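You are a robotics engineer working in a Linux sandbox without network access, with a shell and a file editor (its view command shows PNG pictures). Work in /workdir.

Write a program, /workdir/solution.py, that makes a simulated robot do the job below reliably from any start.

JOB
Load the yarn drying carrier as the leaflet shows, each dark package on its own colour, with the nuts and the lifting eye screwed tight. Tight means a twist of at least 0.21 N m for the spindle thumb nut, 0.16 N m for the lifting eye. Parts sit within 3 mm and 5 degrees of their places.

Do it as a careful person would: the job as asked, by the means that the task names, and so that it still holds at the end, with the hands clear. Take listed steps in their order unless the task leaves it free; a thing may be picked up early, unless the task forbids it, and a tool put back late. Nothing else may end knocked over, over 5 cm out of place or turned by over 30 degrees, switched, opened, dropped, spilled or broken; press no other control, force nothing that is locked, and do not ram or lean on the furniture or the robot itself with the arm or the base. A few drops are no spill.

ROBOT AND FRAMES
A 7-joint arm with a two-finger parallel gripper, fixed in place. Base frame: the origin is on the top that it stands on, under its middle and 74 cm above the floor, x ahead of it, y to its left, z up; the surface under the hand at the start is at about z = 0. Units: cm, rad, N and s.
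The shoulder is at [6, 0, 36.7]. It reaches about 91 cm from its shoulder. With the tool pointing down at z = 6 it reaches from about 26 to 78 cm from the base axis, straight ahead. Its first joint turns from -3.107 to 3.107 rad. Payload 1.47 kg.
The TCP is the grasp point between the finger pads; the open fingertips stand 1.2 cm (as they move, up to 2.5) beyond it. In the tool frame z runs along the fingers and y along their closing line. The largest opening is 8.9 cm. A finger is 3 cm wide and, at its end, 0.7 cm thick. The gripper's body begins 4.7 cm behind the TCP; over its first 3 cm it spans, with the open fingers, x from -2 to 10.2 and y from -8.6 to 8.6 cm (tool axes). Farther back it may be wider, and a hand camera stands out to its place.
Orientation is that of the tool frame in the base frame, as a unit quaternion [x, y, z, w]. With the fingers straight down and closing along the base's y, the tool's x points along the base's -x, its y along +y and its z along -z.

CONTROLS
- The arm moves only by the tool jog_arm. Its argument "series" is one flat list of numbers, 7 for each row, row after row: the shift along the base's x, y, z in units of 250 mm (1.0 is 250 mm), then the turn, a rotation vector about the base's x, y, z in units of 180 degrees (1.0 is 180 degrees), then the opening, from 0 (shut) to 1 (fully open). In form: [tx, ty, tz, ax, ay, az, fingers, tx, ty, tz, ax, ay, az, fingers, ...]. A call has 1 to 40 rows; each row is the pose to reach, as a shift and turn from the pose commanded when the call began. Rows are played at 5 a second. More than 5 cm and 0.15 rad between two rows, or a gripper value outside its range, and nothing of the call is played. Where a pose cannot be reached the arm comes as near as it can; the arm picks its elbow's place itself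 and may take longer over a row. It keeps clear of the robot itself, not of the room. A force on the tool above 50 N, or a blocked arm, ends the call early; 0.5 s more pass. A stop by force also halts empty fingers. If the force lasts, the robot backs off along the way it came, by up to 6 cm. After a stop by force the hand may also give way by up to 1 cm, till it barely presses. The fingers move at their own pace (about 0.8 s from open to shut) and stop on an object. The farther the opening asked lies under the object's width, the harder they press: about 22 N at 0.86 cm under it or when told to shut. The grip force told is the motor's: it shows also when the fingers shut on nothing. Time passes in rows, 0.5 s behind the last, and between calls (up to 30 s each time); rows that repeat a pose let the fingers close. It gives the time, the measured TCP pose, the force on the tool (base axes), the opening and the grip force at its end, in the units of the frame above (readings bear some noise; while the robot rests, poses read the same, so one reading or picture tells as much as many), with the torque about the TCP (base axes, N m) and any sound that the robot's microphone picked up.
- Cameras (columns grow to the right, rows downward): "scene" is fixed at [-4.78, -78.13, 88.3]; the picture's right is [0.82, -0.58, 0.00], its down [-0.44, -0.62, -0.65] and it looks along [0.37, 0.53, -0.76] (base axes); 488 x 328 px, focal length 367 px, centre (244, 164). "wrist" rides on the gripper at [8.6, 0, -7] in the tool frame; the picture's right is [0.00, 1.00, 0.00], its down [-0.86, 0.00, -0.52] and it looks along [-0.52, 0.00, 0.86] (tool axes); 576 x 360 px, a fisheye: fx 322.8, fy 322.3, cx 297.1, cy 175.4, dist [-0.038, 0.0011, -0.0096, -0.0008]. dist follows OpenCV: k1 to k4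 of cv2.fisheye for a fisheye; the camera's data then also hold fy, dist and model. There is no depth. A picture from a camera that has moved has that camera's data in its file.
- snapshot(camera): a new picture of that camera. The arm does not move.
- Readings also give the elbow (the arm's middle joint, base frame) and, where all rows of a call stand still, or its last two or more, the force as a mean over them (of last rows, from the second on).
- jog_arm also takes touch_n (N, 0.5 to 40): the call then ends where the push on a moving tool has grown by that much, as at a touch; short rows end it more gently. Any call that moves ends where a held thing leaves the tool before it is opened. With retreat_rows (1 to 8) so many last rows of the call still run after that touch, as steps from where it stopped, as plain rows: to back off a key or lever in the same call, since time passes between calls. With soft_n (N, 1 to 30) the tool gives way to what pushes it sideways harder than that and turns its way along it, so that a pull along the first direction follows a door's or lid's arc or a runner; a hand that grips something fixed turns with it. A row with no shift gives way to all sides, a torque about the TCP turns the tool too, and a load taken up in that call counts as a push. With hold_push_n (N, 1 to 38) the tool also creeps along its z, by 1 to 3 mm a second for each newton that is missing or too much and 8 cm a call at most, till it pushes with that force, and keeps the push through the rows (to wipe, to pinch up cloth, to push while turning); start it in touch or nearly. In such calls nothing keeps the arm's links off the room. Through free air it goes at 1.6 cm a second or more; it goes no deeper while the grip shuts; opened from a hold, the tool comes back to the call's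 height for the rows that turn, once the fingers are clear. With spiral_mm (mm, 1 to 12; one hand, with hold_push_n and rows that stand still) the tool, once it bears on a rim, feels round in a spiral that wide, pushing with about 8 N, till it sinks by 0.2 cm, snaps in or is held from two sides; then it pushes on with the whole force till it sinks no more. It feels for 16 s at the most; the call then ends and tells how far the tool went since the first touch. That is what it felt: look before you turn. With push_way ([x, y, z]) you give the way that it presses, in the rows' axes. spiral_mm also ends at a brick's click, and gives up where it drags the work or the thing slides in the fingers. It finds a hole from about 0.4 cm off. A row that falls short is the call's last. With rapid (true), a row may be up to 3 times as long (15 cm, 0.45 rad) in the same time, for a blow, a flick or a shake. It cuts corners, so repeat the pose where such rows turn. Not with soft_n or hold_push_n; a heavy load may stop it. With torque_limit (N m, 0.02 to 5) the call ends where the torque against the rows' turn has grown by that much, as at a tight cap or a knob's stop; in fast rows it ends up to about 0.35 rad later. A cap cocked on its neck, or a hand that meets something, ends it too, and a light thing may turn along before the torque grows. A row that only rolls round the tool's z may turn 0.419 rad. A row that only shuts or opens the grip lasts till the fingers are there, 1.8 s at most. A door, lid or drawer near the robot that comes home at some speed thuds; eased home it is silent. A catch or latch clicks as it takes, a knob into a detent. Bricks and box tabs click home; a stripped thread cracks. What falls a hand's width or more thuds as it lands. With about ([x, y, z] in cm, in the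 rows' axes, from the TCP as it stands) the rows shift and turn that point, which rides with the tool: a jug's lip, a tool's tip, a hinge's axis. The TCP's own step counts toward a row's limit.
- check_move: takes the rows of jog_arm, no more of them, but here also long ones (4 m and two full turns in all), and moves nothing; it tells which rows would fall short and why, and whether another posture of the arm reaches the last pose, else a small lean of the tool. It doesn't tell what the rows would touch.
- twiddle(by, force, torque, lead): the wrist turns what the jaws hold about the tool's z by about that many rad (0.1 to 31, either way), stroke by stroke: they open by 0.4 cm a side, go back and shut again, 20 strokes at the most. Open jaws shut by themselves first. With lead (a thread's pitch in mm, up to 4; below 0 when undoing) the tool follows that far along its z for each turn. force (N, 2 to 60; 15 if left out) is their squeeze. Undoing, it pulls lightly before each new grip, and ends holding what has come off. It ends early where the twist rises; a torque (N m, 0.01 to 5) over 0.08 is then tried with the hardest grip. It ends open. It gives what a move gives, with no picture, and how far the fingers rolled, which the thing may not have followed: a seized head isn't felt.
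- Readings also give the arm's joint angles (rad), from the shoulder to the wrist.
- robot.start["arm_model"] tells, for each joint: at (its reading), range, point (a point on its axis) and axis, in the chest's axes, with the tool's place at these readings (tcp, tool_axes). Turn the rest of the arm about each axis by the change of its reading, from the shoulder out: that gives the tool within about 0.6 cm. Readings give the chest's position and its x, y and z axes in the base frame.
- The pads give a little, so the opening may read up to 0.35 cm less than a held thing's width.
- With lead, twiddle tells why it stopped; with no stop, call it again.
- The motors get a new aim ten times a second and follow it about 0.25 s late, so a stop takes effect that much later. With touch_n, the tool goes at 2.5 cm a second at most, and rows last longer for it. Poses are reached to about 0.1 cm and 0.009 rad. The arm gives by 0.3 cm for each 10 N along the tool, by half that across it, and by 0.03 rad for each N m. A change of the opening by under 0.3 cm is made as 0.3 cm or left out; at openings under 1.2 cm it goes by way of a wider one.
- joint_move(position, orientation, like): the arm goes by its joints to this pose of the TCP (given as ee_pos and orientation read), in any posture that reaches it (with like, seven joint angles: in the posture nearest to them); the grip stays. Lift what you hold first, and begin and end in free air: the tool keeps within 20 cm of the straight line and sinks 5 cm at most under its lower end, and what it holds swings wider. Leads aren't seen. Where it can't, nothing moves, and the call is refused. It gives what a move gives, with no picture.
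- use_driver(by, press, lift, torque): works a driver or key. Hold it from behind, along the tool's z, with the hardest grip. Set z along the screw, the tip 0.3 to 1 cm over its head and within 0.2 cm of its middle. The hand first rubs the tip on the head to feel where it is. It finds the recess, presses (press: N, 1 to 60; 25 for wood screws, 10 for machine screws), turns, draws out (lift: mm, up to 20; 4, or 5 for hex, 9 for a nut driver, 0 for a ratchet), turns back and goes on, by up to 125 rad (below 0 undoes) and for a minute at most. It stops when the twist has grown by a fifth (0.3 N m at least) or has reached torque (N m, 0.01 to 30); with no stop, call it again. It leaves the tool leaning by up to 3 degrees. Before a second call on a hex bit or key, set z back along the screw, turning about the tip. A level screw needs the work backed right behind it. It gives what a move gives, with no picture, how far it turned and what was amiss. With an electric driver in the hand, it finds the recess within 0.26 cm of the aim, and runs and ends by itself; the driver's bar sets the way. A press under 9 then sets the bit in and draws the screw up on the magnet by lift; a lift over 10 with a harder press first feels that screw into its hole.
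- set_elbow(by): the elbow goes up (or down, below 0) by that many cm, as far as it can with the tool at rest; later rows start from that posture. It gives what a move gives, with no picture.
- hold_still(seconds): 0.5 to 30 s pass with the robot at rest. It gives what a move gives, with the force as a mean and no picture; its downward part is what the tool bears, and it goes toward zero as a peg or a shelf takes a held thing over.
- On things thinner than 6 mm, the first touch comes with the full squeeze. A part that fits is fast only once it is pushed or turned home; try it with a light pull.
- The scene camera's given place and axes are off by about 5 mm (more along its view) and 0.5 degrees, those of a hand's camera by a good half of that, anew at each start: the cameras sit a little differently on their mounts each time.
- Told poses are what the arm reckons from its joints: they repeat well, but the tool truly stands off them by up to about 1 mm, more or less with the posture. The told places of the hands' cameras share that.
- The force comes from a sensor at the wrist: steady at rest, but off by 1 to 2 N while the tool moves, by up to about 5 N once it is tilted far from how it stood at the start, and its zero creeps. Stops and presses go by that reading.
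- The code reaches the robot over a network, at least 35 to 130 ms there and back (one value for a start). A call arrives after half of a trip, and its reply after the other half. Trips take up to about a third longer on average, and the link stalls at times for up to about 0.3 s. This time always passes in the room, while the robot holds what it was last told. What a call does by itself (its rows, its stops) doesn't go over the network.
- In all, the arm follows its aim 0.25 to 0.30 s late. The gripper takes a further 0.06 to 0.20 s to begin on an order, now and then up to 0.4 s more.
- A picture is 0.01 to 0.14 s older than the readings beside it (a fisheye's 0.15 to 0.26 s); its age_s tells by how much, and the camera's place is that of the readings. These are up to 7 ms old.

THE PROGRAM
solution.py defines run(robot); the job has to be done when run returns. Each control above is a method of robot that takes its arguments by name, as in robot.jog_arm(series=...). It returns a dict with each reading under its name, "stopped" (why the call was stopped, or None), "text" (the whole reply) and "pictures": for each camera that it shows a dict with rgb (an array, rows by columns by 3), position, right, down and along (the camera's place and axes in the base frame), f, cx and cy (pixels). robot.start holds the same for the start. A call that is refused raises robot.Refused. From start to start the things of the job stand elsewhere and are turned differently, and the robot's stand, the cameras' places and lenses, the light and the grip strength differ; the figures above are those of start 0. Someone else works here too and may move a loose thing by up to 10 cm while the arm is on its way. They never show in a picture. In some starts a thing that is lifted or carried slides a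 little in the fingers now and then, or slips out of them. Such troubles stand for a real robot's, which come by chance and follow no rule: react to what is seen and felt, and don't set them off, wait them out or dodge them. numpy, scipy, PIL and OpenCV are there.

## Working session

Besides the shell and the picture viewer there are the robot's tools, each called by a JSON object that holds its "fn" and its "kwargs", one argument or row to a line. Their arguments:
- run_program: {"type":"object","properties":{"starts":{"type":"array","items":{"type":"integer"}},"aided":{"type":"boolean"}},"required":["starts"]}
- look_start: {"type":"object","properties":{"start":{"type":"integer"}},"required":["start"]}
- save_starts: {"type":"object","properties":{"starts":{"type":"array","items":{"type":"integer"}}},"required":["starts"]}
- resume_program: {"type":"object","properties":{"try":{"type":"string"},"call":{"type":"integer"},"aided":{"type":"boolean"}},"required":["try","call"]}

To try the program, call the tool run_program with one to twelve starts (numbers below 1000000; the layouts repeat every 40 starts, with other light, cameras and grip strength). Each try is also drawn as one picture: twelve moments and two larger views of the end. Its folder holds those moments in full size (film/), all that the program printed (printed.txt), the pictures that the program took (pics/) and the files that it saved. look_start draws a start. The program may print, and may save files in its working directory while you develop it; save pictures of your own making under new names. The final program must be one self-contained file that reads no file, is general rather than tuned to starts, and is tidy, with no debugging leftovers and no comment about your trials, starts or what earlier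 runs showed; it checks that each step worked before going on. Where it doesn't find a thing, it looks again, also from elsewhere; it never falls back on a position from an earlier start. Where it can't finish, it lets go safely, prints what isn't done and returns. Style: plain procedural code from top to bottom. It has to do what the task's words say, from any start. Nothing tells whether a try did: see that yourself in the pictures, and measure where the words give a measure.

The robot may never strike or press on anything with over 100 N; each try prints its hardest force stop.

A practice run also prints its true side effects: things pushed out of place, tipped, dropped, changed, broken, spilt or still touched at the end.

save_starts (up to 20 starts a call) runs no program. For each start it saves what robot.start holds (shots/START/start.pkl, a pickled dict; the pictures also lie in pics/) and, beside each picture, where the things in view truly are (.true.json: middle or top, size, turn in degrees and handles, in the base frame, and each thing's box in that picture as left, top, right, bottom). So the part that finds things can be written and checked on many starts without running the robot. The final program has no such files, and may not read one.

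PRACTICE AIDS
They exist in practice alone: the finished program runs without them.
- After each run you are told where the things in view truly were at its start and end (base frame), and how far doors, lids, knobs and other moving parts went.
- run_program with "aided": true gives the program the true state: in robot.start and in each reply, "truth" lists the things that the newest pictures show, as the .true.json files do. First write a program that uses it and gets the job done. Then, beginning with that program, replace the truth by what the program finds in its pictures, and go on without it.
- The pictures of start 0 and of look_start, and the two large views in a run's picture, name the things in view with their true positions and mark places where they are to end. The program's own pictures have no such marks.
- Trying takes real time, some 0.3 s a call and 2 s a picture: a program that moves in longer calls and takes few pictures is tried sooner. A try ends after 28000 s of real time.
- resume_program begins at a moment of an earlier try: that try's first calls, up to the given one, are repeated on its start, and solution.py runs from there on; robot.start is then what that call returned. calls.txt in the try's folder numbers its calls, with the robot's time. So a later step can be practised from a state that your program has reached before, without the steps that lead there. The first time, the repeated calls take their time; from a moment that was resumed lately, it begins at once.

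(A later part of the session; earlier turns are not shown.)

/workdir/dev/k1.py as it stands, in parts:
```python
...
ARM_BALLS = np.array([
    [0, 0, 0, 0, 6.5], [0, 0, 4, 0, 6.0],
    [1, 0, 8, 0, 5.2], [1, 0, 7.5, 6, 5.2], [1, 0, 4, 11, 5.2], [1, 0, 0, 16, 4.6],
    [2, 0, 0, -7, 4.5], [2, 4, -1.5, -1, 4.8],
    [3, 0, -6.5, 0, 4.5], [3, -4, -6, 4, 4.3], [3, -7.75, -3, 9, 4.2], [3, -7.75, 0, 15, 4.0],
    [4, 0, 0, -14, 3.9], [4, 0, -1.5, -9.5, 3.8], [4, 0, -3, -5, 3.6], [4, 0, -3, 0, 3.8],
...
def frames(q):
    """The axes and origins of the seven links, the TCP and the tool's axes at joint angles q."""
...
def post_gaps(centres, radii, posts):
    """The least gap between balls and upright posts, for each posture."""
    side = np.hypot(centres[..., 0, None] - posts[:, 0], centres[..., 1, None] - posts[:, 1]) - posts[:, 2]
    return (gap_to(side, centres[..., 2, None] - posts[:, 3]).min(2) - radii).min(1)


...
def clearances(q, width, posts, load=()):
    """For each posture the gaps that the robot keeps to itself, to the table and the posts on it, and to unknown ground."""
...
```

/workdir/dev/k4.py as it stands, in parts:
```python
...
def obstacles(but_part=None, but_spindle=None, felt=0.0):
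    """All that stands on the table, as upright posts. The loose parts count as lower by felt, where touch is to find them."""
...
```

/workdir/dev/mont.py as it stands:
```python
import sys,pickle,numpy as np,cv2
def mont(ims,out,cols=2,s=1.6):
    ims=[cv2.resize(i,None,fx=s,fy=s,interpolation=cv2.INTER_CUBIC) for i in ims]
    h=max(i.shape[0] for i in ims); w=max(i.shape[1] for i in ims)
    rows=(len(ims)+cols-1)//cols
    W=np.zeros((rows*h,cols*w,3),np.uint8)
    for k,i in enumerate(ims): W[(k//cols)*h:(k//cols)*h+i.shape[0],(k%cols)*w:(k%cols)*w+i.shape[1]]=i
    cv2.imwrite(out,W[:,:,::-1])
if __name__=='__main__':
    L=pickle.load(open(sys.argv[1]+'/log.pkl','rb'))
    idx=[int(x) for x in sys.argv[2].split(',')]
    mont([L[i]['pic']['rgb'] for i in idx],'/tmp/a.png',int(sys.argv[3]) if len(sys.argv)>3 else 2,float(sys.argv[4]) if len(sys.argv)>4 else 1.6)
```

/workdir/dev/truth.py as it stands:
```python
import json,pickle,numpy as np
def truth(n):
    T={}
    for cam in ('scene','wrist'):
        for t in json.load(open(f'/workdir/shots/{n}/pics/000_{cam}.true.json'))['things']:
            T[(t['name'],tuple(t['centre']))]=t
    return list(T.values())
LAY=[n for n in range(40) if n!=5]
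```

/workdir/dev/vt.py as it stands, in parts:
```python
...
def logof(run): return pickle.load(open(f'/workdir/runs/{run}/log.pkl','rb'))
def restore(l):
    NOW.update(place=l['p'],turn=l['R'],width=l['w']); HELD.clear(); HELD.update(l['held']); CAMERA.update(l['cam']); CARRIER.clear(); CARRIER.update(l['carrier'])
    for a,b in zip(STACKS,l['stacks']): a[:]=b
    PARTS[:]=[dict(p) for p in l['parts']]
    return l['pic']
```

{"fn": "run_program", "kwargs": {
  "starts": [80,91,92,93,94,95,96,97,98,100,101,102]
}}

```text
start 80: the program ran to its end; ended at 1570 s after 983 calls; force stops 0; side effects: none; picture: runs/037_start80/film.png
truly, at the start (base frame, cm): drying carrier middle [26.8, -17.5, 9.2], turned -91.0 degrees; red yarn package middle [40.6, 11.7, 3.5], turned -114.0 degrees; pink yarn package middle [20.6, 22.6, 3.4], turned -96.0 degrees; package spacer middle [38.9, -62.6, 0.6], turned 130.0 degrees; top plate middle [30.0, -34.8, 1.1], turned -90.0 degrees; green yarn package middle [19.3, 10.8, 3.4], turned 83.0 degrees; yellow yarn package middle [27.9, 13.8, 3.4], turned 13.0 degrees; package spacer middle [39.5, -43.0, 1.1], turned -90.0 degrees; top plate middle [26.1, -41.8, 1.1], turned 0.0 degrees; blue yarn package middle [30.0, 21.6, 3.4], turned -96.0 degrees; white yarn package middle [39.5, 20.7, 3.4], turned -96.0 degrees; package spacer middle [39.5, -51.2, 1.1], turned -90.0 degrees; top plate middle [33.0, -52.6, 1.1], turned -1.0 degrees; spindle thumb nut middle [22.2, -32.8, 1.4], turned 139.0 degrees; spindle thumb nut middle [20.5, -43.0, 1.4], turned -90.0 degrees; spindle thumb nut middle [22.2, -48.8, 1.4], turned -30.0 degrees
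truly, at the end (base frame, cm): drying carrier middle [26.6, -17.7, 9.2], turned -92.0 degrees; red yarn package middle [30.2, -12.3, 5.9], turned -132.0 degrees; pink yarn package middle [30.2, -12.2, 12.9], turned 127.0 degrees; package spacer middle [29.6, -23.5, 9.4], turned 100.0 degrees; top plate middle [20.1, -17.4, 16.4], turned 29.0 degrees; green yarn package middle [20.2, -17.5, 5.9], turned 7.0 degrees; yellow yarn package middle [20.1, -17.5, 12.9], turned -93.0 degrees; package spacer middle [20.1, -17.5, 9.4], turned -137.0 degrees; top plate middle [29.6, -23.5, 16.4], turned 43.0 degrees; blue yarn package middle [29.6, -23.4, 5.9], turned -142.0 degrees; white yarn package middle [29.6, -23.5, 12.9], turned -172.0 degrees; package spacer middle [30.1, -12.3, 9.4], turned 15.0 degrees; top plate middle [30.1, -12.3, 16.4], turned 93.0 degrees; spindle thumb nut middle [20.2, -17.4, 17.8], turned 38.0 degrees; spindle thumb nut middle [30.1, -12.2, 17.8], turned 17.0 degrees; spindle thumb nut middle [29.7, -23.5, 17.8], turned -111.0 degrees
The carrier is loaded, and the nuts and the eye are tight.
stacks [5, 5, 5, 1] t 1570 cpu 178

start 91: the program ran to its end; ended at 1450 s after 978 calls; force stops 0; side effects: none; picture: runs/037_start91/film.png
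truly, at the start (base frame, cm): drying carrier middle [32.9, 14.3, 9.2], turned -180.0 degrees; red yarn package middle [37.4, 30.2, 3.6], turned -93.0 degrees; pink yarn package middle [20.5, 49.0, 3.4], turned -90.0 degrees; package spacer middle [39.5, -4.8, 1.1], turned -90.0 degrees; top plate middle [30.0, -4.8, 1.1], turned -90.0 degrees; green yarn package middle [19.6, 36.4, 3.4], turned -27.0 degrees; yellow yarn package middle [30.0, 33.0, 3.4], turned -90.0 degrees; package spacer middle [39.5, -13.0, 1.1], turned -90.0 degrees; top plate middle [31.8, -17.8, 1.1], turned -65.0 degrees; blue yarn package middle [30.6, 44.3, 3.4], turned -134.0 degrees; white yarn package middle [39.5, 49.0, 3.4], turned -90.0 degrees; package spacer middle [27.5, -30.8, 0.6], turned 59.0 degrees; top plate middle [38.0, -31.3, 0.6], turned -17.0 degrees; spindle thumb nut middle [23.0, -4.1, 1.4], turned -4.0 degrees; spindle thumb nut middle [20.5, -13.0, 1.4], turned -90.0 degrees; spindle thumb nut middle [22.3, -22.4, 1.4], turned -117.0 degrees
truly, at the end (base frame, cm): drying carrier middle [32.8, 14.3, 9.2], turned -180.0 degrees; red yarn package middle [38.5, 11.1, 5.9], turned -65.0 degrees; pink yarn package middle [38.5, 11.0, 12.9], turned 150.0 degrees; package spacer middle [32.8, 20.7, 9.4], turned -2.0 degrees; top plate middle [32.9, 20.8, 16.4], turned -92.0 degrees; green yarn package middle [32.8, 20.9, 5.9], turned -120.0 degrees; yellow yarn package middle [32.8, 20.8, 12.9], turned -120.0 degrees; package spacer middle [27.3, 11.1, 9.4], turned -42.0 degrees; top plate middle [27.2, 11.1, 16.4], turned -35.0 degrees; blue yarn package middle [27.2, 11.0, 5.9], turned 165.0 degrees; white yarn package middle [27.3, 11.1, 12.9], turned 165.0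 degrees; top plate middle [38.4, 11.0, 16.4], turned 58.0 degrees; spindle thumb nut middle [32.8, 20.8, 17.8], turned -40.0 degrees; spindle thumb nut middle [38.5, 11.1, 17.8], turned -145.0 degrees; spindle thumb nut middle [27.2, 11.0, 17.8], turned -177.0 degrees; lifting eye middle [32.8, 14.3, 13.4], turned -150.0 degrees
The carrier is loaded, and the nuts and the eye are tight.
stacks [5, 5, 5, 1] t 1450 cpu 159

start 92: the program ran to its end; ended at 1386 s after 904 calls; force stops 0; side effects: none; picture: runs/037_start92/film.png
truly, at the start (base frame, cm): drying carrier middle [30.5, -5.1, 9.2], turned -136.0 degrees; red yarn package middle [57.0, 4.0, 3.4], turned -27.0 degrees; pink yarn package middle [46.8, 20.1, 3.4], turned -5.0 degrees; package spacer middle [28.1, -27.8, 1.1], turned -135.0 degrees; top plate middle [21.4, -21.1, 1.1], turned -135.0 degrees; green yarn package middle [39.8, 12.9, 3.4], turned -134.0 degrees; yellow yarn package middle [50.3, 9.2, 3.4], turned -149.0 degrees; package spacer middle [18.7, -36.1, 1.1], turned 159.0 degrees; top plate middle [15.6, -26.9, 1.1], turned -135.0 degrees; blue yarn package middle [57.7, 17.7, 3.4], turned -134.0 degrees; white yarn package middle [51.3, 27.8, 3.6], turned 145.0 degrees; package spacer middle [9.3, -46.4, 0.6], turned 139.0 degrees; top plate middle [9.8, -32.7, 1.1], turned -135.0 degrees; spindle thumb nut middle [14.6, -14.3, 1.4], turned -135.0 degrees; spindle thumb nut middle [11.5, -18.8, 1.4], turned -8.0 degrees; spindle thumb nut middle [3.1, -25.9, 1.4], turned -135.0 degrees
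truly, at the end (base frame, cm): drying carrier middle [30.5, -5.1, 9.2], turned -136.0 degrees; red yarn package middle [36.8, -3.5, 5.9], turned -89.0 degrees; pink yarn package middle [36.8, -3.5, 12.9], turned -50.0 degrees; package spacer middle [26.0, -0.5, 9.4], turned -119.0 degrees; top plate middle [36.8, -3.5, 16.4], turned -31.0 degrees; green yarn package middle [26.0, -0.4, 5.9], turned -137.0 degrees; yellow yarn package middle [26.0, -0.4, 12.9], turned -104.0 degrees; top plate middle [26.0, -0.5, 16.4], turned 135.0 degrees; blue yarn package middle [28.7, -11.4, 5.9], turned 151.0 degrees; white yarn package middle [28.8, -11.4, 12.9], turned 158.0 degrees; package spacer middle [36.8, -3.6, 9.4], turned 170.0 degrees; top plate middle [28.8, -11.4, 16.4], turned -105.0 degrees; spindle thumb nut middle [28.8, -11.4, 17.8], turned -126.0 degrees; spindle thumb nut middle [26.0, -0.5, 17.8], turned 59.0 degrees; spindle thumb nut middle [36.8, -3.5, 17.8], turned 9.0 degrees; lifting eye middle [30.5, -5.1, 13.4], turned -45.0 degrees
The carrier is loaded, and the nuts and the eye are tight.
stacks [5, 5, 5, 1] t 1386 cpu 123

start 93: the program ran to its end; ended at 1653 s after 1064 calls; force stops 0; side effects: none; picture: runs/037_start93/film.png
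truly, at the start (base frame, cm): drying carrier middle [27.3, 9.4, 9.2], turned -86.0 degrees; red yarn package middle [37.9, 27.9, 3.4], turned -92.0 degrees; pink yarn package middle [16.7, 41.5, 3.5], turned 93.0 degrees; package spacer middle [39.5, -9.8, 1.1], turned -90.0 degrees; top plate middle [30.0, -9.8, 1.1], turned -90.0 degrees; green yarn package middle [18.9, 28.7, 3.4], turned -92.0 degrees; yellow yarn package middle [26.6, 33.2, 3.4], turned -88.0 degrees; package spacer middle [39.5, -18.0, 1.1], turned -90.0 degrees; top plate middle [30.0, -18.0, 1.1], turned -90.0 degrees; blue yarn package middle [29.1, 44.3, 3.4], turned -92.0 degrees; white yarn package middle [38.6, 43.9, 3.4], turned -92.0 degrees; package spacer middle [33.6, -24.7, 1.1], turned 92.0 degrees; top plate middle [30.1, -37.6, 0.6], turned 66.0 degrees; spindle thumb nut middle [20.5, -9.8, 1.4], turned -90.0 degrees; spindle thumb nut middle [21.8, -16.8, 1.4], turned -85.0 degrees; spindle thumb nut middle [20.5, -28.8, 1.4], turned -20.0 degrees
truly, at the end (base frame, cm): drying carrier middle [27.4, 9.4, 9.2], turned -86.0 degrees; red yarn package middle [30.2, 15.2, 5.9], turned -136.0 degrees; pink yarn package middle [30.1, 15.2, 12.9], turned 112.0 degrees; package spacer middle [20.9, 8.9, 9.4], turned 75.0 degrees; top plate middle [21.0, 9.0, 16.4], turned 18.0 degrees; green yarn package middle [20.9, 8.9, 5.9], turned -166.0 degrees; yellow yarn package middle [20.9, 9.0, 12.9], turned 17.0 degrees; package spacer middle [30.1, 15.3, 9.4], turned -44.0 degrees; top plate middle [31.1, 4.1, 16.4], turned -75.0 degrees; blue yarn package middle [31.0, 4.0, 5.9], turned 150.0 degrees; white yarn package middle [31.0, 4.1, 12.9], turned -138.0 degrees; top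 plate middle [30.2, 15.2, 16.4], turned 110.0 degrees; spindle thumb nut middle [20.9, 8.9, 17.8], turned -66.0 degrees; spindle thumb nut middle [30.2, 15.3, 17.8], turned -99.0 degrees; spindle thumb nut middle [31.0, 4.1, 17.8], turned -55.0 degrees; lifting eye middle [27.4, 9.4, 13.4], turned 1.0 degrees
The carrier is loaded, and the nuts and the eye are tight.
stacks [5, 5, 5, 1] t 1652 cpu 207

start 94: the program ran to its end; ended at 1628 s after 1027 calls; force stops 0; side effects: none; picture: runs/037_start94/film.png
truly, at the start (base frame, cm): drying carrier middle [39.2, -3.7, 9.2], turned -39.0 degrees; red yarn package middle [58.3, 2.5, 3.4], turned -135.0 degrees; pink yarn package middle [55.1, 17.2, 3.4], turned 39.0 degrees; package spacer middle [3.3, -30.2, 0.6], turned 112.0 degrees; top plate middle [8.2, -44.0, 0.6], turned 136.0 degrees; green yarn package middle [44.9, 15.9, 3.4], turned -135.0 degrees; yellow yarn package middle [51.6, 9.2, 3.4], turned -135.0 degrees; package spacer middle [25.8, -30.0, 1.1], turned -135.0 degrees; top plate middle [22.5, -23.5, 1.1], turned -159.0 degrees; blue yarn package middle [66.7, 19.5, 3.5], turned -32.0 degrees; white yarn package middle [70.0, 10.2, 3.5], turned -28.0 degrees; package spacer middle [20.0, -35.8, 1.1], turned -135.0 degrees; top plate middle [13.3, -29.1, 1.1], turned -135.0 degrees; spindle thumb nut middle [18.2, -10.8, 1.4], turned -135.0 degrees; spindle thumb nut middle [12.4, -16.6, 1.4], turned -135.0 degrees; spindle thumb nut middle [8.5, -21.4, 1.4], turned -12.0 degrees
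truly, at the end (base frame, cm): drying carrier middle [39.2, -3.7, 9.2], turned -39.0 degrees; red yarn package middle [36.7, 2.4, 5.9], turned 179.0 degrees; pink yarn package middle [36.7, 2.4, 12.9], turned -21.0 degrees; package spacer middle [36.7, 2.4, 9.4], turned -20.0 degrees; top plate middle [36.8, 2.3, 16.4], turned -165.0 degrees; green yarn package middle [35.1, -8.8, 5.9], turned -150.0 degrees; yellow yarn package middle [35.0, -8.7, 12.9], turned -135.0 degrees; top plate middle [35.2, -8.7, 16.4], turned -152.0 degrees; blue yarn package middle [45.5, -4.7, 5.9], turned 29.0 degrees; white yarn package middle [45.6, -4.6, 12.9], turned -73.0 degrees; package spacer middle [45.6, -4.6, 9.4], turned 152.0 degrees; top plate middle [45.6, -4.6, 16.4], turned -165.0 degrees; spindle thumb nut middle [35.1, -8.8, 17.8], turned -156.0 degrees; spindle thumb nut middle [45.6, -4.7, 17.8], turned 133.0 degrees; spindle thumb nut middle [36.8, 2.4, 17.8], turned -12.0 degrees; lifting eye middle [39.2, -3.7, 13.4], turned -60.0 degrees
The carrier is loaded, and the nuts and the eye are tight.
stacks [5, 5, 5, 1] t 1628 cpu 178

start 95: the program ran to its end; ended at 2499 s after 1569 calls; force stops 0; side effects: yc eye on the floor; picture: runs/037_start95/film.png
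truly, at the start (base frame, cm): drying carrier middle [47.9, 13.9, 9.2], turned -125.0 degrees; red yarn package middle [72.2, 17.4, 3.4], turned -138.0 degrees; pink yarn package middle [71.5, 42.2, 3.4], turned -138.0 degrees; package spacer middle [45.8, -10.1, 1.1], turned -135.0 degrees; top plate middle [39.0, -3.4, 1.1], turned -135.0 degrees; green yarn package middle [59.5, 31.5, 3.4], turned -138.0 degrees; yellow yarn package middle [65.8, 24.5, 3.4], turned -138.0 degrees; package spacer middle [40.0, -15.9, 1.1], turned -135.0 degrees; top plate middle [33.2, -9.2, 1.1], turned -135.0 degrees; blue yarn package middle [72.9, 30.8, 3.4], turned -147.0 degrees; white yarn package middle [84.1, 28.0, 3.4], turned -138.0 degrees; package spacer middle [34.2, -21.7, 1.1], turned -135.0 degrees; top plate middle [13.5, -21.5, 0.6], turned -164.0 degrees; spindle thumb nut middle [35.8, 3.0, 1.4], turned 81.0 degrees; spindle thumb nut middle [29.8, -2.4, 1.4], turned 127.0 degrees; spindle thumb nut middle [23.6, -8.5, 1.4], turned -153.0 degrees
truly, at the end (base frame, cm): drying carrier middle [47.9, 13.9, 9.2], turned -125.0 degrees; red yarn package middle [53.9, 16.7, 5.9], turned -169.0 degrees; pink yarn package middle [53.7, 16.8, 12.9], turned -124.0 degrees; package spacer middle [42.6, 17.6, 9.4], turned -91.0 degrees; top plate middle [42.6, 17.6, 16.4], turned -91.0 degrees; green yarn package middle [42.5, 17.6, 5.9], turned -152.0 degrees; yellow yarn package middle [42.6, 17.7, 12.9], turned -123.0 degrees; package spacer middle [47.4, 7.4, 9.4], turned -104.0 degrees; top plate middle [47.3, 7.4, 16.4], turned -106.0 degrees; blue yarn package middle [47.2, 7.5, 5.9], turned -134.0 degrees; white yarn package middle [47.3, 7.4, 12.9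], turned 49.0 degrees; package spacer middle [53.7, 16.8, 9.4], turned -118.0 degrees; top plate middle [53.7, 16.8, 16.4], turned -76.0 degrees; spindle thumb nut middle [42.5, 17.7, 17.8], turned 118.0 degrees; spindle thumb nut middle [47.3, 7.5, 17.8], turned 147.0 degrees; spindle thumb nut middle [53.8, 16.7, 17.8], turned -125.0 degrees
Not loaded: eye
stacks [5, 5, 5, 0] t 2499 cpu 430

start 96: the program ran to its end; ended at 1495 s after 973 calls; force stops 0; side effects: none; picture: runs/037_start96/film.png
truly, at the start (base frame, cm): drying carrier middle [27.4, 9.7, 9.2], turned -90.0 degrees; red yarn package middle [39.9, 36.1, 3.4], turned -90.0 degrees; pink yarn package middle [17.0, 36.4, 3.5], turned -98.0 degrees; package spacer middle [37.6, -9.4, 1.1], turned -94.0 degrees; top plate middle [28.1, -8.8, 1.1], turned -94.0 degrees; green yarn package middle [19.8, 27.8, 3.4], turned -87.0 degrees; yellow yarn package middle [29.3, 28.3, 3.4], turned -87.0 degrees; package spacer middle [37.1, -17.5, 1.1], turned -94.0 degrees; top plate middle [27.6, -16.9, 1.1], turned -94.0 degrees; blue yarn package middle [27.1, 40.9, 3.4], turned 4.0 degrees; white yarn package middle [37.9, 44.8, 3.4], turned -87.0 degrees; package spacer middle [32.6, -24.5, 1.1], turned 97.0 degrees; top plate middle [26.4, -37.8, 0.6], turned -55.0 degrees; spindle thumb nut middle [18.7, -8.1, 1.4], turned -94.0 degrees; spindle thumb nut middle [18.1, -16.3, 1.4], turned -94.0 degrees; spindle thumb nut middle [17.6, -24.5, 1.4], turned -94.0 degrees
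truly, at the end (base frame, cm): drying carrier middle [27.4, 9.8, 9.2], turned -90.0 degrees; red yarn package middle [30.5, 15.5, 5.9], turned -76.0 degrees; pink yarn package middle [30.5, 15.4, 12.9], turned -135.0 degrees; package spacer middle [20.8, 9.7, 9.4], turned 106.0 degrees; top plate middle [30.6, 15.4, 16.4], turned -62.0 degrees; green yarn package middle [20.9, 9.8, 5.9], turned 138.0 degrees; yellow yarn package middle [20.9, 9.7, 12.9], turned -118.0 degrees; top plate middle [30.7, 4.1, 16.4], turned -94.0 degrees; blue yarn package middle [30.7, 4.3, 5.9], turned -72.0 degrees; white yarn package middle [30.7, 4.2, 12.9], turned -177.0 degrees; package spacer middle [30.7, 4.2, 9.4], turned 111.0 degrees; top plate middle [20.8, 9.8, 16.4], turned 171.0 degrees; spindle thumb nut middle [20.9, 9.7, 17.8], turned -41.0 degrees; spindle thumb nut middle [30.6, 15.4, 17.8], turned 21.0 degrees; spindle thumb nut middle [30.6, 4.2, 17.8], turned -101.0 degrees; lifting eye middle [27.4, 9.8, 13.4], turned 0.0 degrees
The carrier is loaded, and the nuts and the eye are tight.
stacks [5, 5, 5, 1] t 1495 cpu 162

start 97: the program ran to its end; ended at 1222 s after 844 calls; force stops 0; side effects: none; picture: runs/037_start97/film.png
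truly, at the start (base frame, cm): drying carrier middle [26.7, 24.3, 9.2], turned -97.0 degrees; red yarn package middle [38.7, 51.6, 3.4], turned -5.0 degrees; pink yarn package middle [19.8, 61.4, 3.4], turned -96.0 degrees; package spacer middle [39.5, 5.2, 1.1], turned -90.0 degrees; top plate middle [30.0, 5.2, 1.1], turned -90.0 degrees; green yarn package middle [19.4, 51.5, 3.4], turned 170.0 degrees; yellow yarn package middle [27.5, 44.5, 3.4], turned -96.0 degrees; package spacer middle [39.5, -3.0, 1.1], turned -90.0 degrees; top plate middle [30.0, -3.0, 1.1], turned -90.0 degrees; blue yarn package middle [29.2, 60.4, 3.4], turned -96.0 degrees; white yarn package middle [38.7, 59.4, 3.4], turned -96.0 degrees; package spacer middle [37.7, -23.1, 0.6], turned 90.0 degrees; top plate middle [30.0, -11.2, 1.1], turned -90.0 degrees; spindle thumb nut middle [20.5, 5.2, 1.4], turned -90.0 degrees; spindle thumb nut middle [20.5, -3.0, 1.4], turned -90.0 degrees; spindle thumb nut middle [22.3, -10.2, 1.4], turned 139.0 degrees
truly, at the end (base frame, cm): drying carrier middle [26.6, 24.2, 9.2], turned -97.0 degrees; red yarn package middle [30.6, 29.5, 5.9], turned 41.0 degrees; pink yarn package middle [30.6, 29.5, 12.9], turned -97.0 degrees; package spacer middle [20.2, 25.0, 9.4], turned 2.0 degrees; top plate middle [30.6, 29.5, 16.4], turned -106.0 degrees; green yarn package middle [20.2, 25.0, 5.9], turned 156.0 degrees; yellow yarn package middle [20.2, 25.0, 12.9], turned -142.0 degrees; package spacer middle [29.1, 18.3, 9.4], turned -35.0 degrees; top plate middle [29.2, 18.3, 16.4], turned -45.0 degrees; blue yarn package middle [29.2, 18.2, 5.9], turned 175.0 degrees; white yarn package middle [29.1, 18.3, 12.9], turned -156.0 degrees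; package spacer middle [30.6, 29.5, 9.4], turned 149.0 degrees; top plate middle [20.2, 25.0, 16.4], turned 13.0 degrees; spindle thumb nut middle [29.2, 18.3, 17.8], turned -66.0 degrees; spindle thumb nut middle [20.2, 25.0, 17.8], turned -71.0 degrees; spindle thumb nut middle [30.6, 29.4, 17.8], turned 134.0 degrees
The carrier is loaded, and the nuts and the eye are tight.
stacks [5, 5, 5, 1] t 1222 cpu 101

start 98: the program ran to its end; ended at 1569 s after 1011 calls; force stops 0; side effects: none; picture: runs/037_start98/film.png
truly, at the start (base frame, cm): drying carrier middle [26.8, 9.2, 9.2], turned -89.0 degrees; red yarn package middle [40.0, 37.3, 3.4], turned -67.0 degrees; pink yarn package middle [18.1, 38.1, 3.4], turned -82.0 degrees; package spacer middle [37.3, -15.2, 1.1], turned -177.0 degrees; top plate middle [30.0, -9.8, 1.1], turned -90.0 degrees; green yarn package middle [20.2, 28.5, 3.4], turned -84.0 degrees; yellow yarn package middle [29.7, 29.4, 3.4], turned -84.0 degrees; package spacer middle [38.0, -37.0, 0.6], turned 15.0 degrees; top plate middle [30.0, -18.0, 1.1], turned -90.0 degrees; blue yarn package middle [28.1, 45.3, 3.4], turned -84.0 degrees; white yarn package middle [37.6, 46.3, 3.4], turned -84.0 degrees; package spacer middle [39.5, -26.2, 1.1], turned -90.0 degrees; top plate middle [28.0, -33.6, 0.6], turned -143.0 degrees; spindle thumb nut middle [20.5, -9.8, 1.4], turned -90.0 degrees; spindle thumb nut middle [22.6, -15.9, 1.4], turned -152.0 degrees; spindle thumb nut middle [23.0, -22.6, 1.4], turned 34.0 degrees
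truly, at the end (base frame, cm): drying carrier middle [26.9, 9.2, 9.2], turned -89.0 degrees; red yarn package middle [30.1, 14.8, 5.9], turned -97.0 degrees; pink yarn package middle [30.0, 14.8, 12.9], turned -158.0 degrees; package spacer middle [20.4, 9.1, 9.4], turned 16.0 degrees; top plate middle [30.1, 3.5, 16.4], turned -90.0 degrees; green yarn package middle [20.3, 9.1, 5.9], turned 179.0 degrees; yellow yarn package middle [20.3, 9.1, 12.9], turned 173.0 degrees; package spacer middle [30.1, 14.8, 9.4], turned 121.0 degrees; top plate middle [30.0, 14.8, 16.4], turned -60.0 degrees; blue yarn package middle [30.2, 3.6, 5.9], turned -128.0 degrees; white yarn package middle [30.2, 3.6, 12.9], turned -89.0 degrees; package spacer middle [30.2, 3.6, 9.4], turned -90.0 degrees; top plate middle [20.3, 9.2, 16.4], turned 83.0 degrees; spindle thumb nut middle [20.4, 9.2, 17.8], turned -48.0 degrees; spindle thumb nut middle [30.0, 14.9, 17.8], turned -163.0 degrees; spindle thumb nut middle [30.2, 3.6, 17.8], turned 2.0 degrees
The carrier is loaded, and the nuts and the eye are tight.
stacks [5, 5, 5, 1] t 1569 cpu 168

start 100: the program ran to its end; ended at 1963 s after 1204 calls; force stops 0; side effects: none; picture: runs/037_start100/film.png
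truly, at the start (base frame, cm): drying carrier middle [35.2, 9.5, 9.2], turned 180.0 degrees; red yarn package middle [37.7, 27.9, 3.4], turned -90.0 degrees; pink yarn package middle [18.8, 44.0, 3.4], turned -90.0 degrees; package spacer middle [39.5, -9.8, 1.1], turned -90.0 degrees; top plate middle [31.7, -13.4, 1.1], turned 135.0 degrees; green yarn package middle [18.7, 28.0, 3.4], turned -90.0 degrees; yellow yarn package middle [28.2, 28.0, 3.4], turned -90.0 degrees; package spacer middle [39.5, -18.0, 1.1], turned -90.0 degrees; blue yarn package middle [28.5, 36.3, 3.4], turned -36.0 degrees; white yarn package middle [37.8, 43.9, 3.4], turned -90.0 degrees; package spacer middle [39.5, -26.2, 1.1], turned -90.0 degrees; top plate middle [28.5, -22.5, 1.1], turned 89.0 degrees; spindle thumb nut middle [23.0, -8.6, 1.4], turned 76.0 degrees; spindle thumb nut middle [22.4, -15.2, 1.4], turned -130.0 degrees; lifting eye middle [19.4, 36.2, 1.6], turned -56.0 degrees; drying carrier leaflet middle [58.1, 16.3, 13.3], turned -90.0 degrees
truly, at the end (base frame, cm): drying carrier middle [37.1, 9.0, 9.2], turned 167.0 degrees; red yarn package middle [41.9, 4.7, 5.9], turned -117.0 degrees; pink yarn package middle [41.9, 4.6, 12.9], turned -133.0 degrees; package spacer middle [38.5, 15.4, 9.4], turned -103.0 degrees; top plate middle [38.5, 15.4, 16.4], turned -179.0 degrees; green yarn package middle [38.6, 15.3, 5.9], turned -148.0 degrees; yellow yarn package middle [38.5, 15.4, 12.9], turned -148.0 degrees; package spacer middle [41.9, 4.7, 9.4], turned -41.0 degrees; top plate middle [30.8, 7.2, 16.4], turned 122.0 degrees; blue yarn package middle [30.8, 7.1, 5.9], turned -77.0 degrees; white yarn package middle [30.9, 7.2, 12.9], turned -179.0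 degrees; package spacer middle [30.9, 7.2, 9.4], turned -56.0 degrees; top plate middle [41.8, 4.7, 16.4], turned -9.0 degrees; spindle thumb nut middle [41.9, 4.6, 17.8], turned 106.0 degrees; spindle thumb nut middle [38.6, 15.4, 17.8], turned 33.0 degrees; spindle thumb nut middle [30.9, 7.1, 17.8], turned -157.0 degrees
The carrier is loaded, and the nuts and the eye are tight.
stacks [5, 5, 5, 1] t 1963 cpu 271

start 101: the program ran to its end; ended at 1332 s after 926 calls; force stops 0; side effects: none; picture: runs/037_start101/film.png
truly, at the start (base frame, cm): drying carrier middle [26.5, 23.4, 9.2], turned -95.0 degrees; red yarn package middle [37.6, 44.6, 3.4], turned -85.0 degrees; pink yarn package middle [17.3, 58.9, 3.4], turned -85.0 degrees; package spacer middle [39.5, 5.2, 1.1], turned -90.0 degrees; top plate middle [30.0, 5.2, 1.1], turned -90.0 degrees; green yarn package middle [18.7, 43.0, 3.4], turned -85.0 degrees; yellow yarn package middle [28.2, 43.8, 3.4], turned -85.0 degrees; package spacer middle [39.5, -3.0, 1.1], turned -90.0 degrees; top plate middle [30.0, -3.0, 1.1], turned -90.0 degrees; blue yarn package middle [22.4, 51.6, 3.4], turned -83.0 degrees; white yarn package middle [36.3, 60.5, 3.4], turned -85.0 degrees; package spacer middle [39.5, -11.2, 1.1], turned -90.0 degrees; top plate middle [31.5, -22.1, 0.6], turned -149.0 degrees; spindle thumb nut middle [20.5, 5.2, 1.4], turned -90.0 degrees; spindle thumb nut middle [22.7, -0.8, 1.4], turned -166.0 degrees; spindle thumb nut middle [21.4, -14.0, 1.4], turned 30.0 degrees
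truly, at the end (base frame, cm): drying carrier middle [26.4, 23.4, 9.2], turned -95.0 degrees; red yarn package middle [30.0, 28.8, 5.9], turned -135.0 degrees; pink yarn package middle [30.1, 28.8, 12.9], turned -148.0 degrees; package spacer middle [19.9, 23.9, 9.4], turned -34.0 degrees; top plate middle [20.0, 24.0, 16.4], turned -30.0 degrees; green yarn package middle [20.0, 24.0, 5.9], turned -121.0 degrees; yellow yarn package middle [20.0, 23.9, 12.9], turned -100.0 degrees; top plate middle [29.2, 17.6, 16.4], turned -51.0 degrees; blue yarn package middle [29.2, 17.5, 5.9], turned 173.0 degrees; white yarn package middle [29.1, 17.5, 12.9], turned -70.0 degrees; package spacer middle [30.1, 28.8, 9.4], turned 14.0 degrees; top plate middle [30.1, 28.8, 16.4], turned -104.0 degrees; spindle thumb nut middle [19.9, 24.0, 17.8], turned -92.0 degrees; spindle thumb nut middle [29.2, 17.5, 17.8], turned 167.0 degrees; spindle thumb nut middle [30.1, 28.7, 17.8], turned 109.0 degrees; lifting eye middle [26.4, 23.4, 13.4], turned 180.0 degrees
The carrier is loaded, and the nuts and the eye are tight.
stacks [5, 5, 5, 1] t 1332 cpu 123

start 102: the program ran to its end; ended at 1365 s after 884 calls; force stops 0; side effects: none; picture: runs/037_start102/film.png
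truly, at the start (base frame, cm): drying carrier middle [27.2, 20.1, 9.2], turned -90.0 degrees; red yarn package middle [37.5, 37.7, 3.4], turned -98.0 degrees; pink yarn package middle [21.0, 56.3, 3.4], turned -98.0 degrees; package spacer middle [37.0, 1.6, 1.1], turned -87.0 degrees; top plate middle [26.4, -25.5, 0.6], turned 56.0 degrees; green yarn package middle [19.7, 44.1, 3.4], turned 16.0 degrees; yellow yarn package middle [28.1, 39.1, 3.4], turned -98.0 degrees; package spacer middle [34.6, -8.1, 1.1], turned 109.0 degrees; top plate middle [27.9, -7.1, 1.1], turned -87.0 degrees; blue yarn package middle [30.4, 55.0, 3.4], turned -98.0 degrees; white yarn package middle [39.8, 53.6, 3.4], turned -98.0 degrees; package spacer middle [34.7, -24.3, 0.6], turned 93.0 degrees; top plate middle [28.4, -15.3, 1.1], turned -87.0 degrees; spindle thumb nut middle [20.8, 3.3, 1.4], turned 114.0 degrees; spindle thumb nut middle [20.0, -3.4, 1.4], turned 126.0 degrees; spindle thumb nut middle [21.2, -17.8, 1.4], turned 169.0 degrees
truly, at the end (base frame, cm): drying carrier middle [27.2, 20.0, 9.2], turned -90.0 degrees; red yarn package middle [30.5, 25.6, 5.9], turned -145.0 degrees; pink yarn package middle [30.4, 25.7, 12.9], turned -69.0 degrees; package spacer middle [20.7, 20.0, 9.4], turned -68.0 degrees; top plate middle [20.8, 20.0, 16.4], turned 87.0 degrees; green yarn package middle [20.7, 20.1, 5.9], turned -17.0 degrees; yellow yarn package middle [20.8, 20.0, 12.9], turned -128.0 degrees; package spacer middle [30.5, 14.5, 9.4], turned 136.0 degrees; top plate middle [30.5, 25.7, 16.4], turned -76.0 degrees; blue yarn package middle [30.5, 14.4, 5.9], turned -130.0 degrees; white yarn package middle [30.4, 14.4, 12.9], turned -69.0 degrees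; package spacer middle [30.5, 25.7, 9.4], turned 93.0 degrees; top plate middle [30.5, 14.4, 16.4], turned -72.0 degrees; spindle thumb nut middle [20.7, 20.0, 17.8], turned -174.0 degrees; spindle thumb nut middle [30.5, 14.4, 17.8], turned -164.0 degrees; spindle thumb nut middle [30.5, 25.7, 17.8], turned -60.0 degrees
The carrier is loaded, and the nuts and the eye are tight.
stacks [5, 5, 5, 1] t 1365 cpu 131
```

```bash
cd /workdir; for s in 80 91 92 93 94 95 96 97 98 100 101 102; do echo "== $s"; grep -E "^  < .*False|left the tool|thud|blocked|REFUSED" runs/037_start$s/trace.txt | cut -c1-130 | head -8; done; ls -l --time-style=full-iso runs/037_*/trace.txt | awk '{print $7,$9}'
```

```text
== 80
  < screw_on  = False
== 91
  < take  = False
    REFUSED joint_move [ 0.86  1.02  0.15  0.3  -0.09  2.13  0.1 ] [ 0.98  0.41  0.92  1.14 -0.09  2.56 -0.76] it found no way the
    REFUSED joint_move [ 0.86  1.02  0.15  0.3  -0.09  2.13  0.1 ] [ 0.92  0.72  0.54  0.72 -0.09  2.35 -0.33] it found no way the
== 92
== 93
    REFUSED joint_move [ 0.21 -0.89  0.4   2.65  0.32  1.36  1.45] [ 2.12 -0.6  -0.96  2.29  2.64 -1.26 -0.67] it found no way the
    REFUSED joint_move [ 1.13 -0.73 -0.26  2.46  1.51  0.07  0.37] [ 2.12 -0.6  -0.96  2.29  2.64 -1.26 -0.67] it found no way the
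    REFUSED joint_move [ 1.13 -0.73 -0.26  2.46  1.51  0.07  0.37] [ 1.63 -0.67 -0.61  2.38  2.08 -0.59 -0.15] it found no way the
    REFUSED joint_move [ 0.25 -0.85  0.65  2.71  0.81  0.39  1.48] [ 1.66 -0.43 -0.37  2.33  2.12 -0.7  -0.05] it found no way the
    REFUSED joint_move [ 0.25 -0.85  0.65  2.71  0.81  0.39  1.48] [ 0.96 -0.64  0.14  2.52  1.47 -0.16  0.71] it found no way the
    REFUSED joint_move [ 0.97 -0.64  0.13  2.54  1.37 -0.17  0.8 ] [ 1.66 -0.43 -0.37  2.33  2.12 -0.7  -0.05] it found no way the
    REFUSED joint_move [ 0.08 -0.91  0.44  2.65  0.35  1.37  2.12] [ 2.12 -0.65 -0.97  2.3   2.59 -1.29  0.12] it found no way the
    REFUSED joint_move [ 1.05 -0.77 -0.24  2.47  1.48  0.08  1.12] [ 2.12 -0.65 -0.97  2.3   2.59 -1.29  0.12] it found no way the
== 94
    #287 jog_arm  p [ 29.77 -17.48  38.14] w 2.63 F [-0.6, -0.3, -0.8] T [0.03, -0.05, -0.02] q7 -2.2 STOP row 11: the held thing 
  < slip_on  = False
  < seen_from_above  = False
    REFUSED joint_move [ 1.33  0.61 -1.77  1.78  0.42  1.51  1.74] [ 1.13 -0.04 -1.18  1.8  -0.2   1.43  2.25] it found no way the
   #828 jog_arm  p [51.1  20.97 38.43] w 0.0 F [0.3, -0.4, -0.7] T [0.01, 0.06, -0.03] q7 2.4 STOP row 10: the held thing left the
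  < take  = False
== 95
    REFUSED joint_move [-2.03 -0.51  1.98  1.63  0.6   1.48 -2.5 ] [-0.17  0.28  0.42  1.67  0.06  1.32 -2.14] it found no way the
    REFUSED joint_move [-2.03 -0.51  1.98  1.63  0.6   1.48 -2.5 ] [-1.1  -0.12  1.2   1.65  0.33  1.4  -2.32] it found no way the
  < take  = False
   #834 jog_arm touch_=3 p [45.06 44.65  9.74] w 1.22 F [0.3, 0.4, -1.6] T [-0.12, -0.11, 0.07] q7 0.9 STOP row 7: the arm was blo
  < inspect_eye  = False
  < seen_from_above  = False
  < tighten  = False
  < seen_from_above  = False
== 96
    REFUSED joint_move [ 0.3  -0.87  0.35  2.65  0.27  1.34  1.77] [ 2.25 -0.7  -0.98  2.31  2.56 -1.32 -0.27] it found no way the
    REFUSED joint_move [ 1.25 -0.78 -0.3   2.48  1.44  0.03  0.73] [ 2.25 -0.7  -0.98  2.31  2.56 -1.32 -0.27] it found no way the
    REFUSED joint_move [ 1.25 -0.78 -0.3   2.48  1.44  0.03  0.73] [ 1.75 -0.74 -0.64  2.39  2.   -0.64  0.23] it found no way the
    REFUSED joint_move [ 0.31 -0.89  0.62  2.7   0.83  0.39  1.78] [ 1.79 -0.5  -0.41  2.34  2.05 -0.75  0.32] it found no way the
    REFUSED joint_move [ 0.31 -0.89  0.62  2.7   0.83  0.39  1.78] [ 1.05 -0.69  0.1   2.52  1.44 -0.18  1.05] it found no way the
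    REFUSED joint_move [ 1.01 -0.7   0.13  2.53  1.41 -0.16  1.09] [ 1.79 -0.5  -0.41  2.34  2.05 -0.75  0.32] it found no way the
  < take  = False
     #583 jog_arm torque=0.12,soft_n=2,hold_p=4 p [30.66  4.13 19.72] w 3.0 F [0.7, 0.8, 0.0] T [-0.11, 0.06, -0.03] q7 1.8 STOP r
== 97
== 98
    REFUSED joint_move [ 0.16 -0.09 -0.19  1.66  0.79  0.61 -2.18] [ 2.14 -0.57 -0.95  2.29  2.66 -1.25 -0.66] it found no way the
    REFUSED joint_move [ 0.16 -0.09 -0.19  1.66  0.79  0.61 -2.18] [ 1.15 -0.33 -0.57  1.97  1.73 -0.32 -1.42] it found no way the
    REFUSED joint_move [ 0.64 -0.21 -0.37  1.82  1.25  0.14 -1.8 ] [ 1.15 -0.33 -0.57  1.97  1.73 -0.32 -1.42] it found no way the
    REFUSED joint_move [ 0.16 -0.89  0.41  2.65  0.32  1.35  2.18] [ 2.13 -0.63 -0.97  2.29  2.61 -1.28  0.11] it found no way the
    REFUSED joint_move [ 1.11 -0.75 -0.26  2.47  1.46  0.06  1.16] [ 2.13 -0.63 -0.97  2.29  2.61 -1.28  0.11] it found no way the
    REFUSED joint_move [ 1.11 -0.75 -0.26  2.47  1.46  0.06  1.16] [ 1.62 -0.69 -0.62  2.38  2.04 -0.61  0.64] it found no way the
    REFUSED joint_move [ 0.2  -0.87  0.66  2.7   0.85  0.38  2.21] [ 1.65 -0.45 -0.39  2.33  2.08 -0.72  0.74] it found no way the
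    REFUSED joint_move [ 0.2  -0.87  0.66  2.7   0.85  0.38  2.21] [ 0.93 -0.66  0.14  2.52  1.46 -0.17  1.47] it found no way the
== 100
  < take  = False
  < screw_on  = False
   REFUSED joint_move [-0.24 -0.49  0.84  2.44  1.34  2.12 -2.34] [-1.21  0.67  2.16  2.53  0.88  1.26 -1.99] it found no way ther
  < screw_on  = False
== 101
    #754 jog_arm  p [28.73 36.52 47.34] w 0.0 F [0.2, 0.3, -0.7] T [-0.07, 0.04, 0.0] q7 1.5 STOP row 8: the held thing left the t
  < screw_on  = False
  < seen_from_above  = False
== 102
04:49:22.576030769 runs/037_start100/trace.txt
04:29:33.211668420 runs/037_start101/trace.txt
04:30:08.006011123 runs/037_start102/trace.txt
04:36:57.452518758 runs/037_start80/trace.txt
04:33:48.559308254 runs/037_start91/trace.txt
04:29:27.715656007 runs/037_start92/trace.txt
04:37:51.852088024 runs/037_start93/trace.txt
04:36:12.159261194 runs/037_start94/trace.txt
05:02:00.997179404 runs/037_start95/trace.txt
04:36:53.572196830 runs/037_start96/trace.txt
04:25:32.144520452 runs/037_start97/trace.txt
04:38:38.932768035 runs/037_start98/trace.txt
```

```bash
cd /workdir; n=$(grep -n "do_step 3" runs/037_start95/trace.txt | cut -d: -f1); tail -n +$n runs/037_start95/trace.txt | cut -c1-210 | head -70
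```

```text
 > do_step 3 eye eye t=1167
  > inspect_eye {eye [76.32 35.48  1.58]} t=1167
   snap 77 [58.03 28.15 34.52]
   snap 78 [63.85 12.56 34.55]
   snap 79 [55.5  32.42 34.58]
   snap 80 [47.16 42.47 34.5 ]
   < eye_in  = {eye [76.31 35.5   1.63]}
  < inspect_eye  = True
  > take {eye [76.31 35.5   1.63]} t=1181
   way 166 rank 0 cost 5.4 z[ 0.33 -0.05 -0.94] x[ 0.93 -0.14  0.34] q[ 0.58  1.1   0.01  1.28 -0.46  0.55  1.1 ]
   snap 81 [66.61 36.91 23.78]
   < recheck { } {eye [76.31 35.5   1.63]} = True
   #821 jog_arm touch_=5 p [66.61 36.94  3.79] w 2.36 F [0.5, 1.0, 0.8] T [-0.13, 0.12, -0.06] q7 1.1   
   < reach_down 1.10 0.25 = True
   < shut_on {eye [76.31 35.5   1.63]} = True
   #823 jog_arm touch_=15 p [66.65 36.93  6.7 ] w 1.22 F [0.3, 0.9, -1.9] T [-0.15, 0.04, -0.06] q7 1.1   
  < take  = True
  > put_down  t=1201
   way 114 rank 0 cost 2.2 z[-0.7   0.62 -0.34] x[ 0.26 -0.23 -0.94] q[0.04 1.25 0.66 1.35 0.49 1.25 0.9 ]
   snap 82 [44.08 43.61 43.98]
   #833 jog_arm touch_=3 p [44.57 44.25 10.19] w 1.22 F [0.3, 0.5, -1.5] T [-0.13, -0.12, 0.08] q7 0.9   
   #834 jog_arm touch_=3 p [45.06 44.65  9.74] w 1.22 F [0.3, 0.4, -1.6] T [-0.12, -0.11, 0.07] q7 0.9 STOP row 7: the arm was blocked (forearm on something   
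   #835 jog_arm touch_=3 p [45.26 44.97  9.52] w 1.22 F [0.6, 0.6, -1.4] T [-0.13, -0.11, 0.11] q7 0.9   
   #836 jog_arm touch_=3 p [45.28 45.05  9.53] w 1.22 F [0.1, 0.9, -0.6] T [-0.07, -0.06, 0.1] q7 0.9 STOP row 3: the force on the tool changed by as much a  
  < put_down  = True
  > inspect_eye {eye [43.84 46.49  0.  ]} t=1231
   snap 83 [53.87 34.75 34.51]
   snap 84 [46.48 43.09 34.57]
   snap 85 [25.27 48.26 34.54]
   snap 86 [34.93 41.54 34.53]
   < eye_in  = None
  < inspect_eye  = False
  > free_hand  t=1250
  < free_hand  = True
  > survey  t=1253
   snap 87 [ 22.   -39.29  34.57]
   snap 88 [ 44.42 -18.17  34.55]
   snap 89 [46.54 12.5  34.55]
   snap 90 [27.39 36.6  34.52]
   snap 91 [29.46 35.33 34.52]
   snap 92 [47.18 10.17 34.57]
   snap 93 [ 43.28 -20.29  34.6 ]
   snap 94 [ 19.72 -40.13  34.62]
   < find_carrier  = True
   < eye_in  = None
   snap 95 [ 19.16 -57.64  34.57]
   snap 96 [ 57.35 -29.34  34.57]
   snap 97 [62.34 17.94 34.57]
   snap 98 [30.77 53.66 34.57]
   snap 99 [24.87 56.06 34.56]
   snap 100 [60.05 24.1  34.56]
   snap 101 [ 60.2  -23.5   34.58]
   snap 102 [ 25.21 -55.85  34.58]
   < eye_in  = None
   snap 103 [  8.74 -27.67  34.53]
   snap 104 [33.99 -0.83 34.51]
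   snap 105 [10.46 27.66 34.51]
   snap 106 [ 8.77 27.86 34.5 ]
   snap 107 [33.92  0.86 34.57]
   snap 108 [ 10.48 -27.62  34.56]
   < eye_in  = None
  < survey  = True
    found [47.95 13.86 -0.  ] missing ['eye'] spots [array([38., 34.]), array([30., 28.]), array([46., 36.]), array([30., 36.]), array([40., 42.]), array([23., 22.])] []
  > seen_from_above 3 eye 0.80 t=1381
   snap 109 [46.92  8.91 34.53]
   < aim { } 3 = [47.94 13.87 -0.  ]
     fit shows_on ([47.7  13.57  3.38], z[-0. -0.  1.], 0.32)
   < shows_on { } 3 eye 0.80 = False
   snap 110 [44.2  17.27 34.5 ]
   < aim { } 3 = [47.92 13.87 -0.  ]
```

```bash
cd /workdir; grep "#834" runs/037_start95/trace.txt; sed -n 830,842p runs/037_start95/calls.txt; cat > dev/t44.py <<'EOF'
from vt import *
L=logof('037_start95'); restore(L[82]); print(L[82]['spots'])
q=np.array([[0.04,1.25,0.66,1.35,0.49,1.25,0.9]])
posts=obstacles(); print(posts)
a,o,tcp,tool=frames(q); print(tcp,o)
link=ARM_BALLS[:,0].astype(int); c=(o[:,link]+np.einsum("nkij,kj->nki",a[:,link],ARM_BALLS[:,1:4]))[0]
for i in range(len(c)): print(link[i],c[i],ARM_BALLS[i,4],'%.1f'%post_gaps(c[None,i:i+1],ARM_BALLS[i:i+1,4],posts)[0])
print(clearances(q,1.2,posts))
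from PIL import Image
Image.fromarray(np.vstack([np.hstack([L[i]['pic']['rgb'] for i in r]) for r in ((82,84),(85,86))])).save('pics/m.png')
EOF
python3 dev/t44.py
```

```text
   #834 jog_arm touch_=3 p [45.06 44.65  9.74] w 1.22 F [0.3, 0.4, -1.6] T [-0.12, -0.11, 0.07] q7 0.9 STOP row 7: the arm was blocked (forearm on something   
830 1210.7 s hold_still
831 1210.8 s snapshot
832 1214.2 s jog_arm
833 1217.9 s jog_arm
834 1220.1 s jog_arm
835 1221.7 s jog_arm
836 1222.9 s jog_arm
837 1223.9 s jog_arm
838 1226.4 s hold_still
839 1227.6 s jog_arm
840 1229.1 s jog_arm
841 1230.9 s jog_arm
842 1233.8 s joint_move
[array([46.5 , 36.  ,  0.25]), array([51.5 , 43.5 ,  0.25]), array([42.5 , 45.  ,  0.25]), array([38.  , 33.5 ,  0.25]), array([47.  , 36.  ,  0.25]), array([30.5 , 27.5 ,  0.25])]
[[ 6.    0.    1.    1.  ]
 [47.94 13.97 10.5   3.  ]
 [42.6  17.66  2.85 17.  ]
 [42.6  17.66  1.55 18.7 ]
 [47.41  7.49  2.85 17.  ]
 [47.41  7.49  1.55 18.7 ]
 [53.82 16.75  2.85 17.  ]
 [53.82 16.75  1.55 18.7 ]]
[[44.27 43.52 10.04]] [[[ 6.    0.   36.7 ]
  [ 6.    0.   36.7 ]
  [33.78  1.11 45.94]
  [34.96  4.38 42.  ]
  [56.36 24.7  22.97]
  [56.36 24.7  22.97]
  [54.76 34.13 15.2 ]]]
0 [ 6.   0.  36.7] 6.5 29.2
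0 [ 5.84  4.   36.7 ] 6.0 29.8
1 [ 5.68  7.99 36.7 ] 5.2 31.2
1 [11.39  7.72 38.59] 5.2 31.7
1 [16.27  4.41 40.17] 5.2 30.0
1 [21.17  0.61 41.75] 4.6 29.8
2 [27.15  0.85 43.73] 4.5 27.4
2 [34.07  2.39 41.75] 4.8 21.5
3 [36.42 -0.7  38.22] 4.5 18.5
3 [41.52  1.76 37.75] 4.3 15.9
3 [46.26  6.81 37.95] 4.2 15.1
3 [48.15 12.85 35.72] 4.0 13.5
4 [50.39 16.08 32.25] 3.9 9.8
4 [51.99 17.89 28.16] 3.8 5.7
4 [53.59 19.69 24.08] 3.6 2.0
4 [55.72 22.77 20.77] 3.8 1.3
5 [56.79 25.99 24.44] 4.0 6.0
5 [59.41 27.43 21.74] 4.0 6.4
5 [61.54 28.05 18.54] 4.2 6.8
5 [58.4  30.87 16.99] 4.0 8.0
(array([7.14]), array([0.89]), array([92.73]))
```

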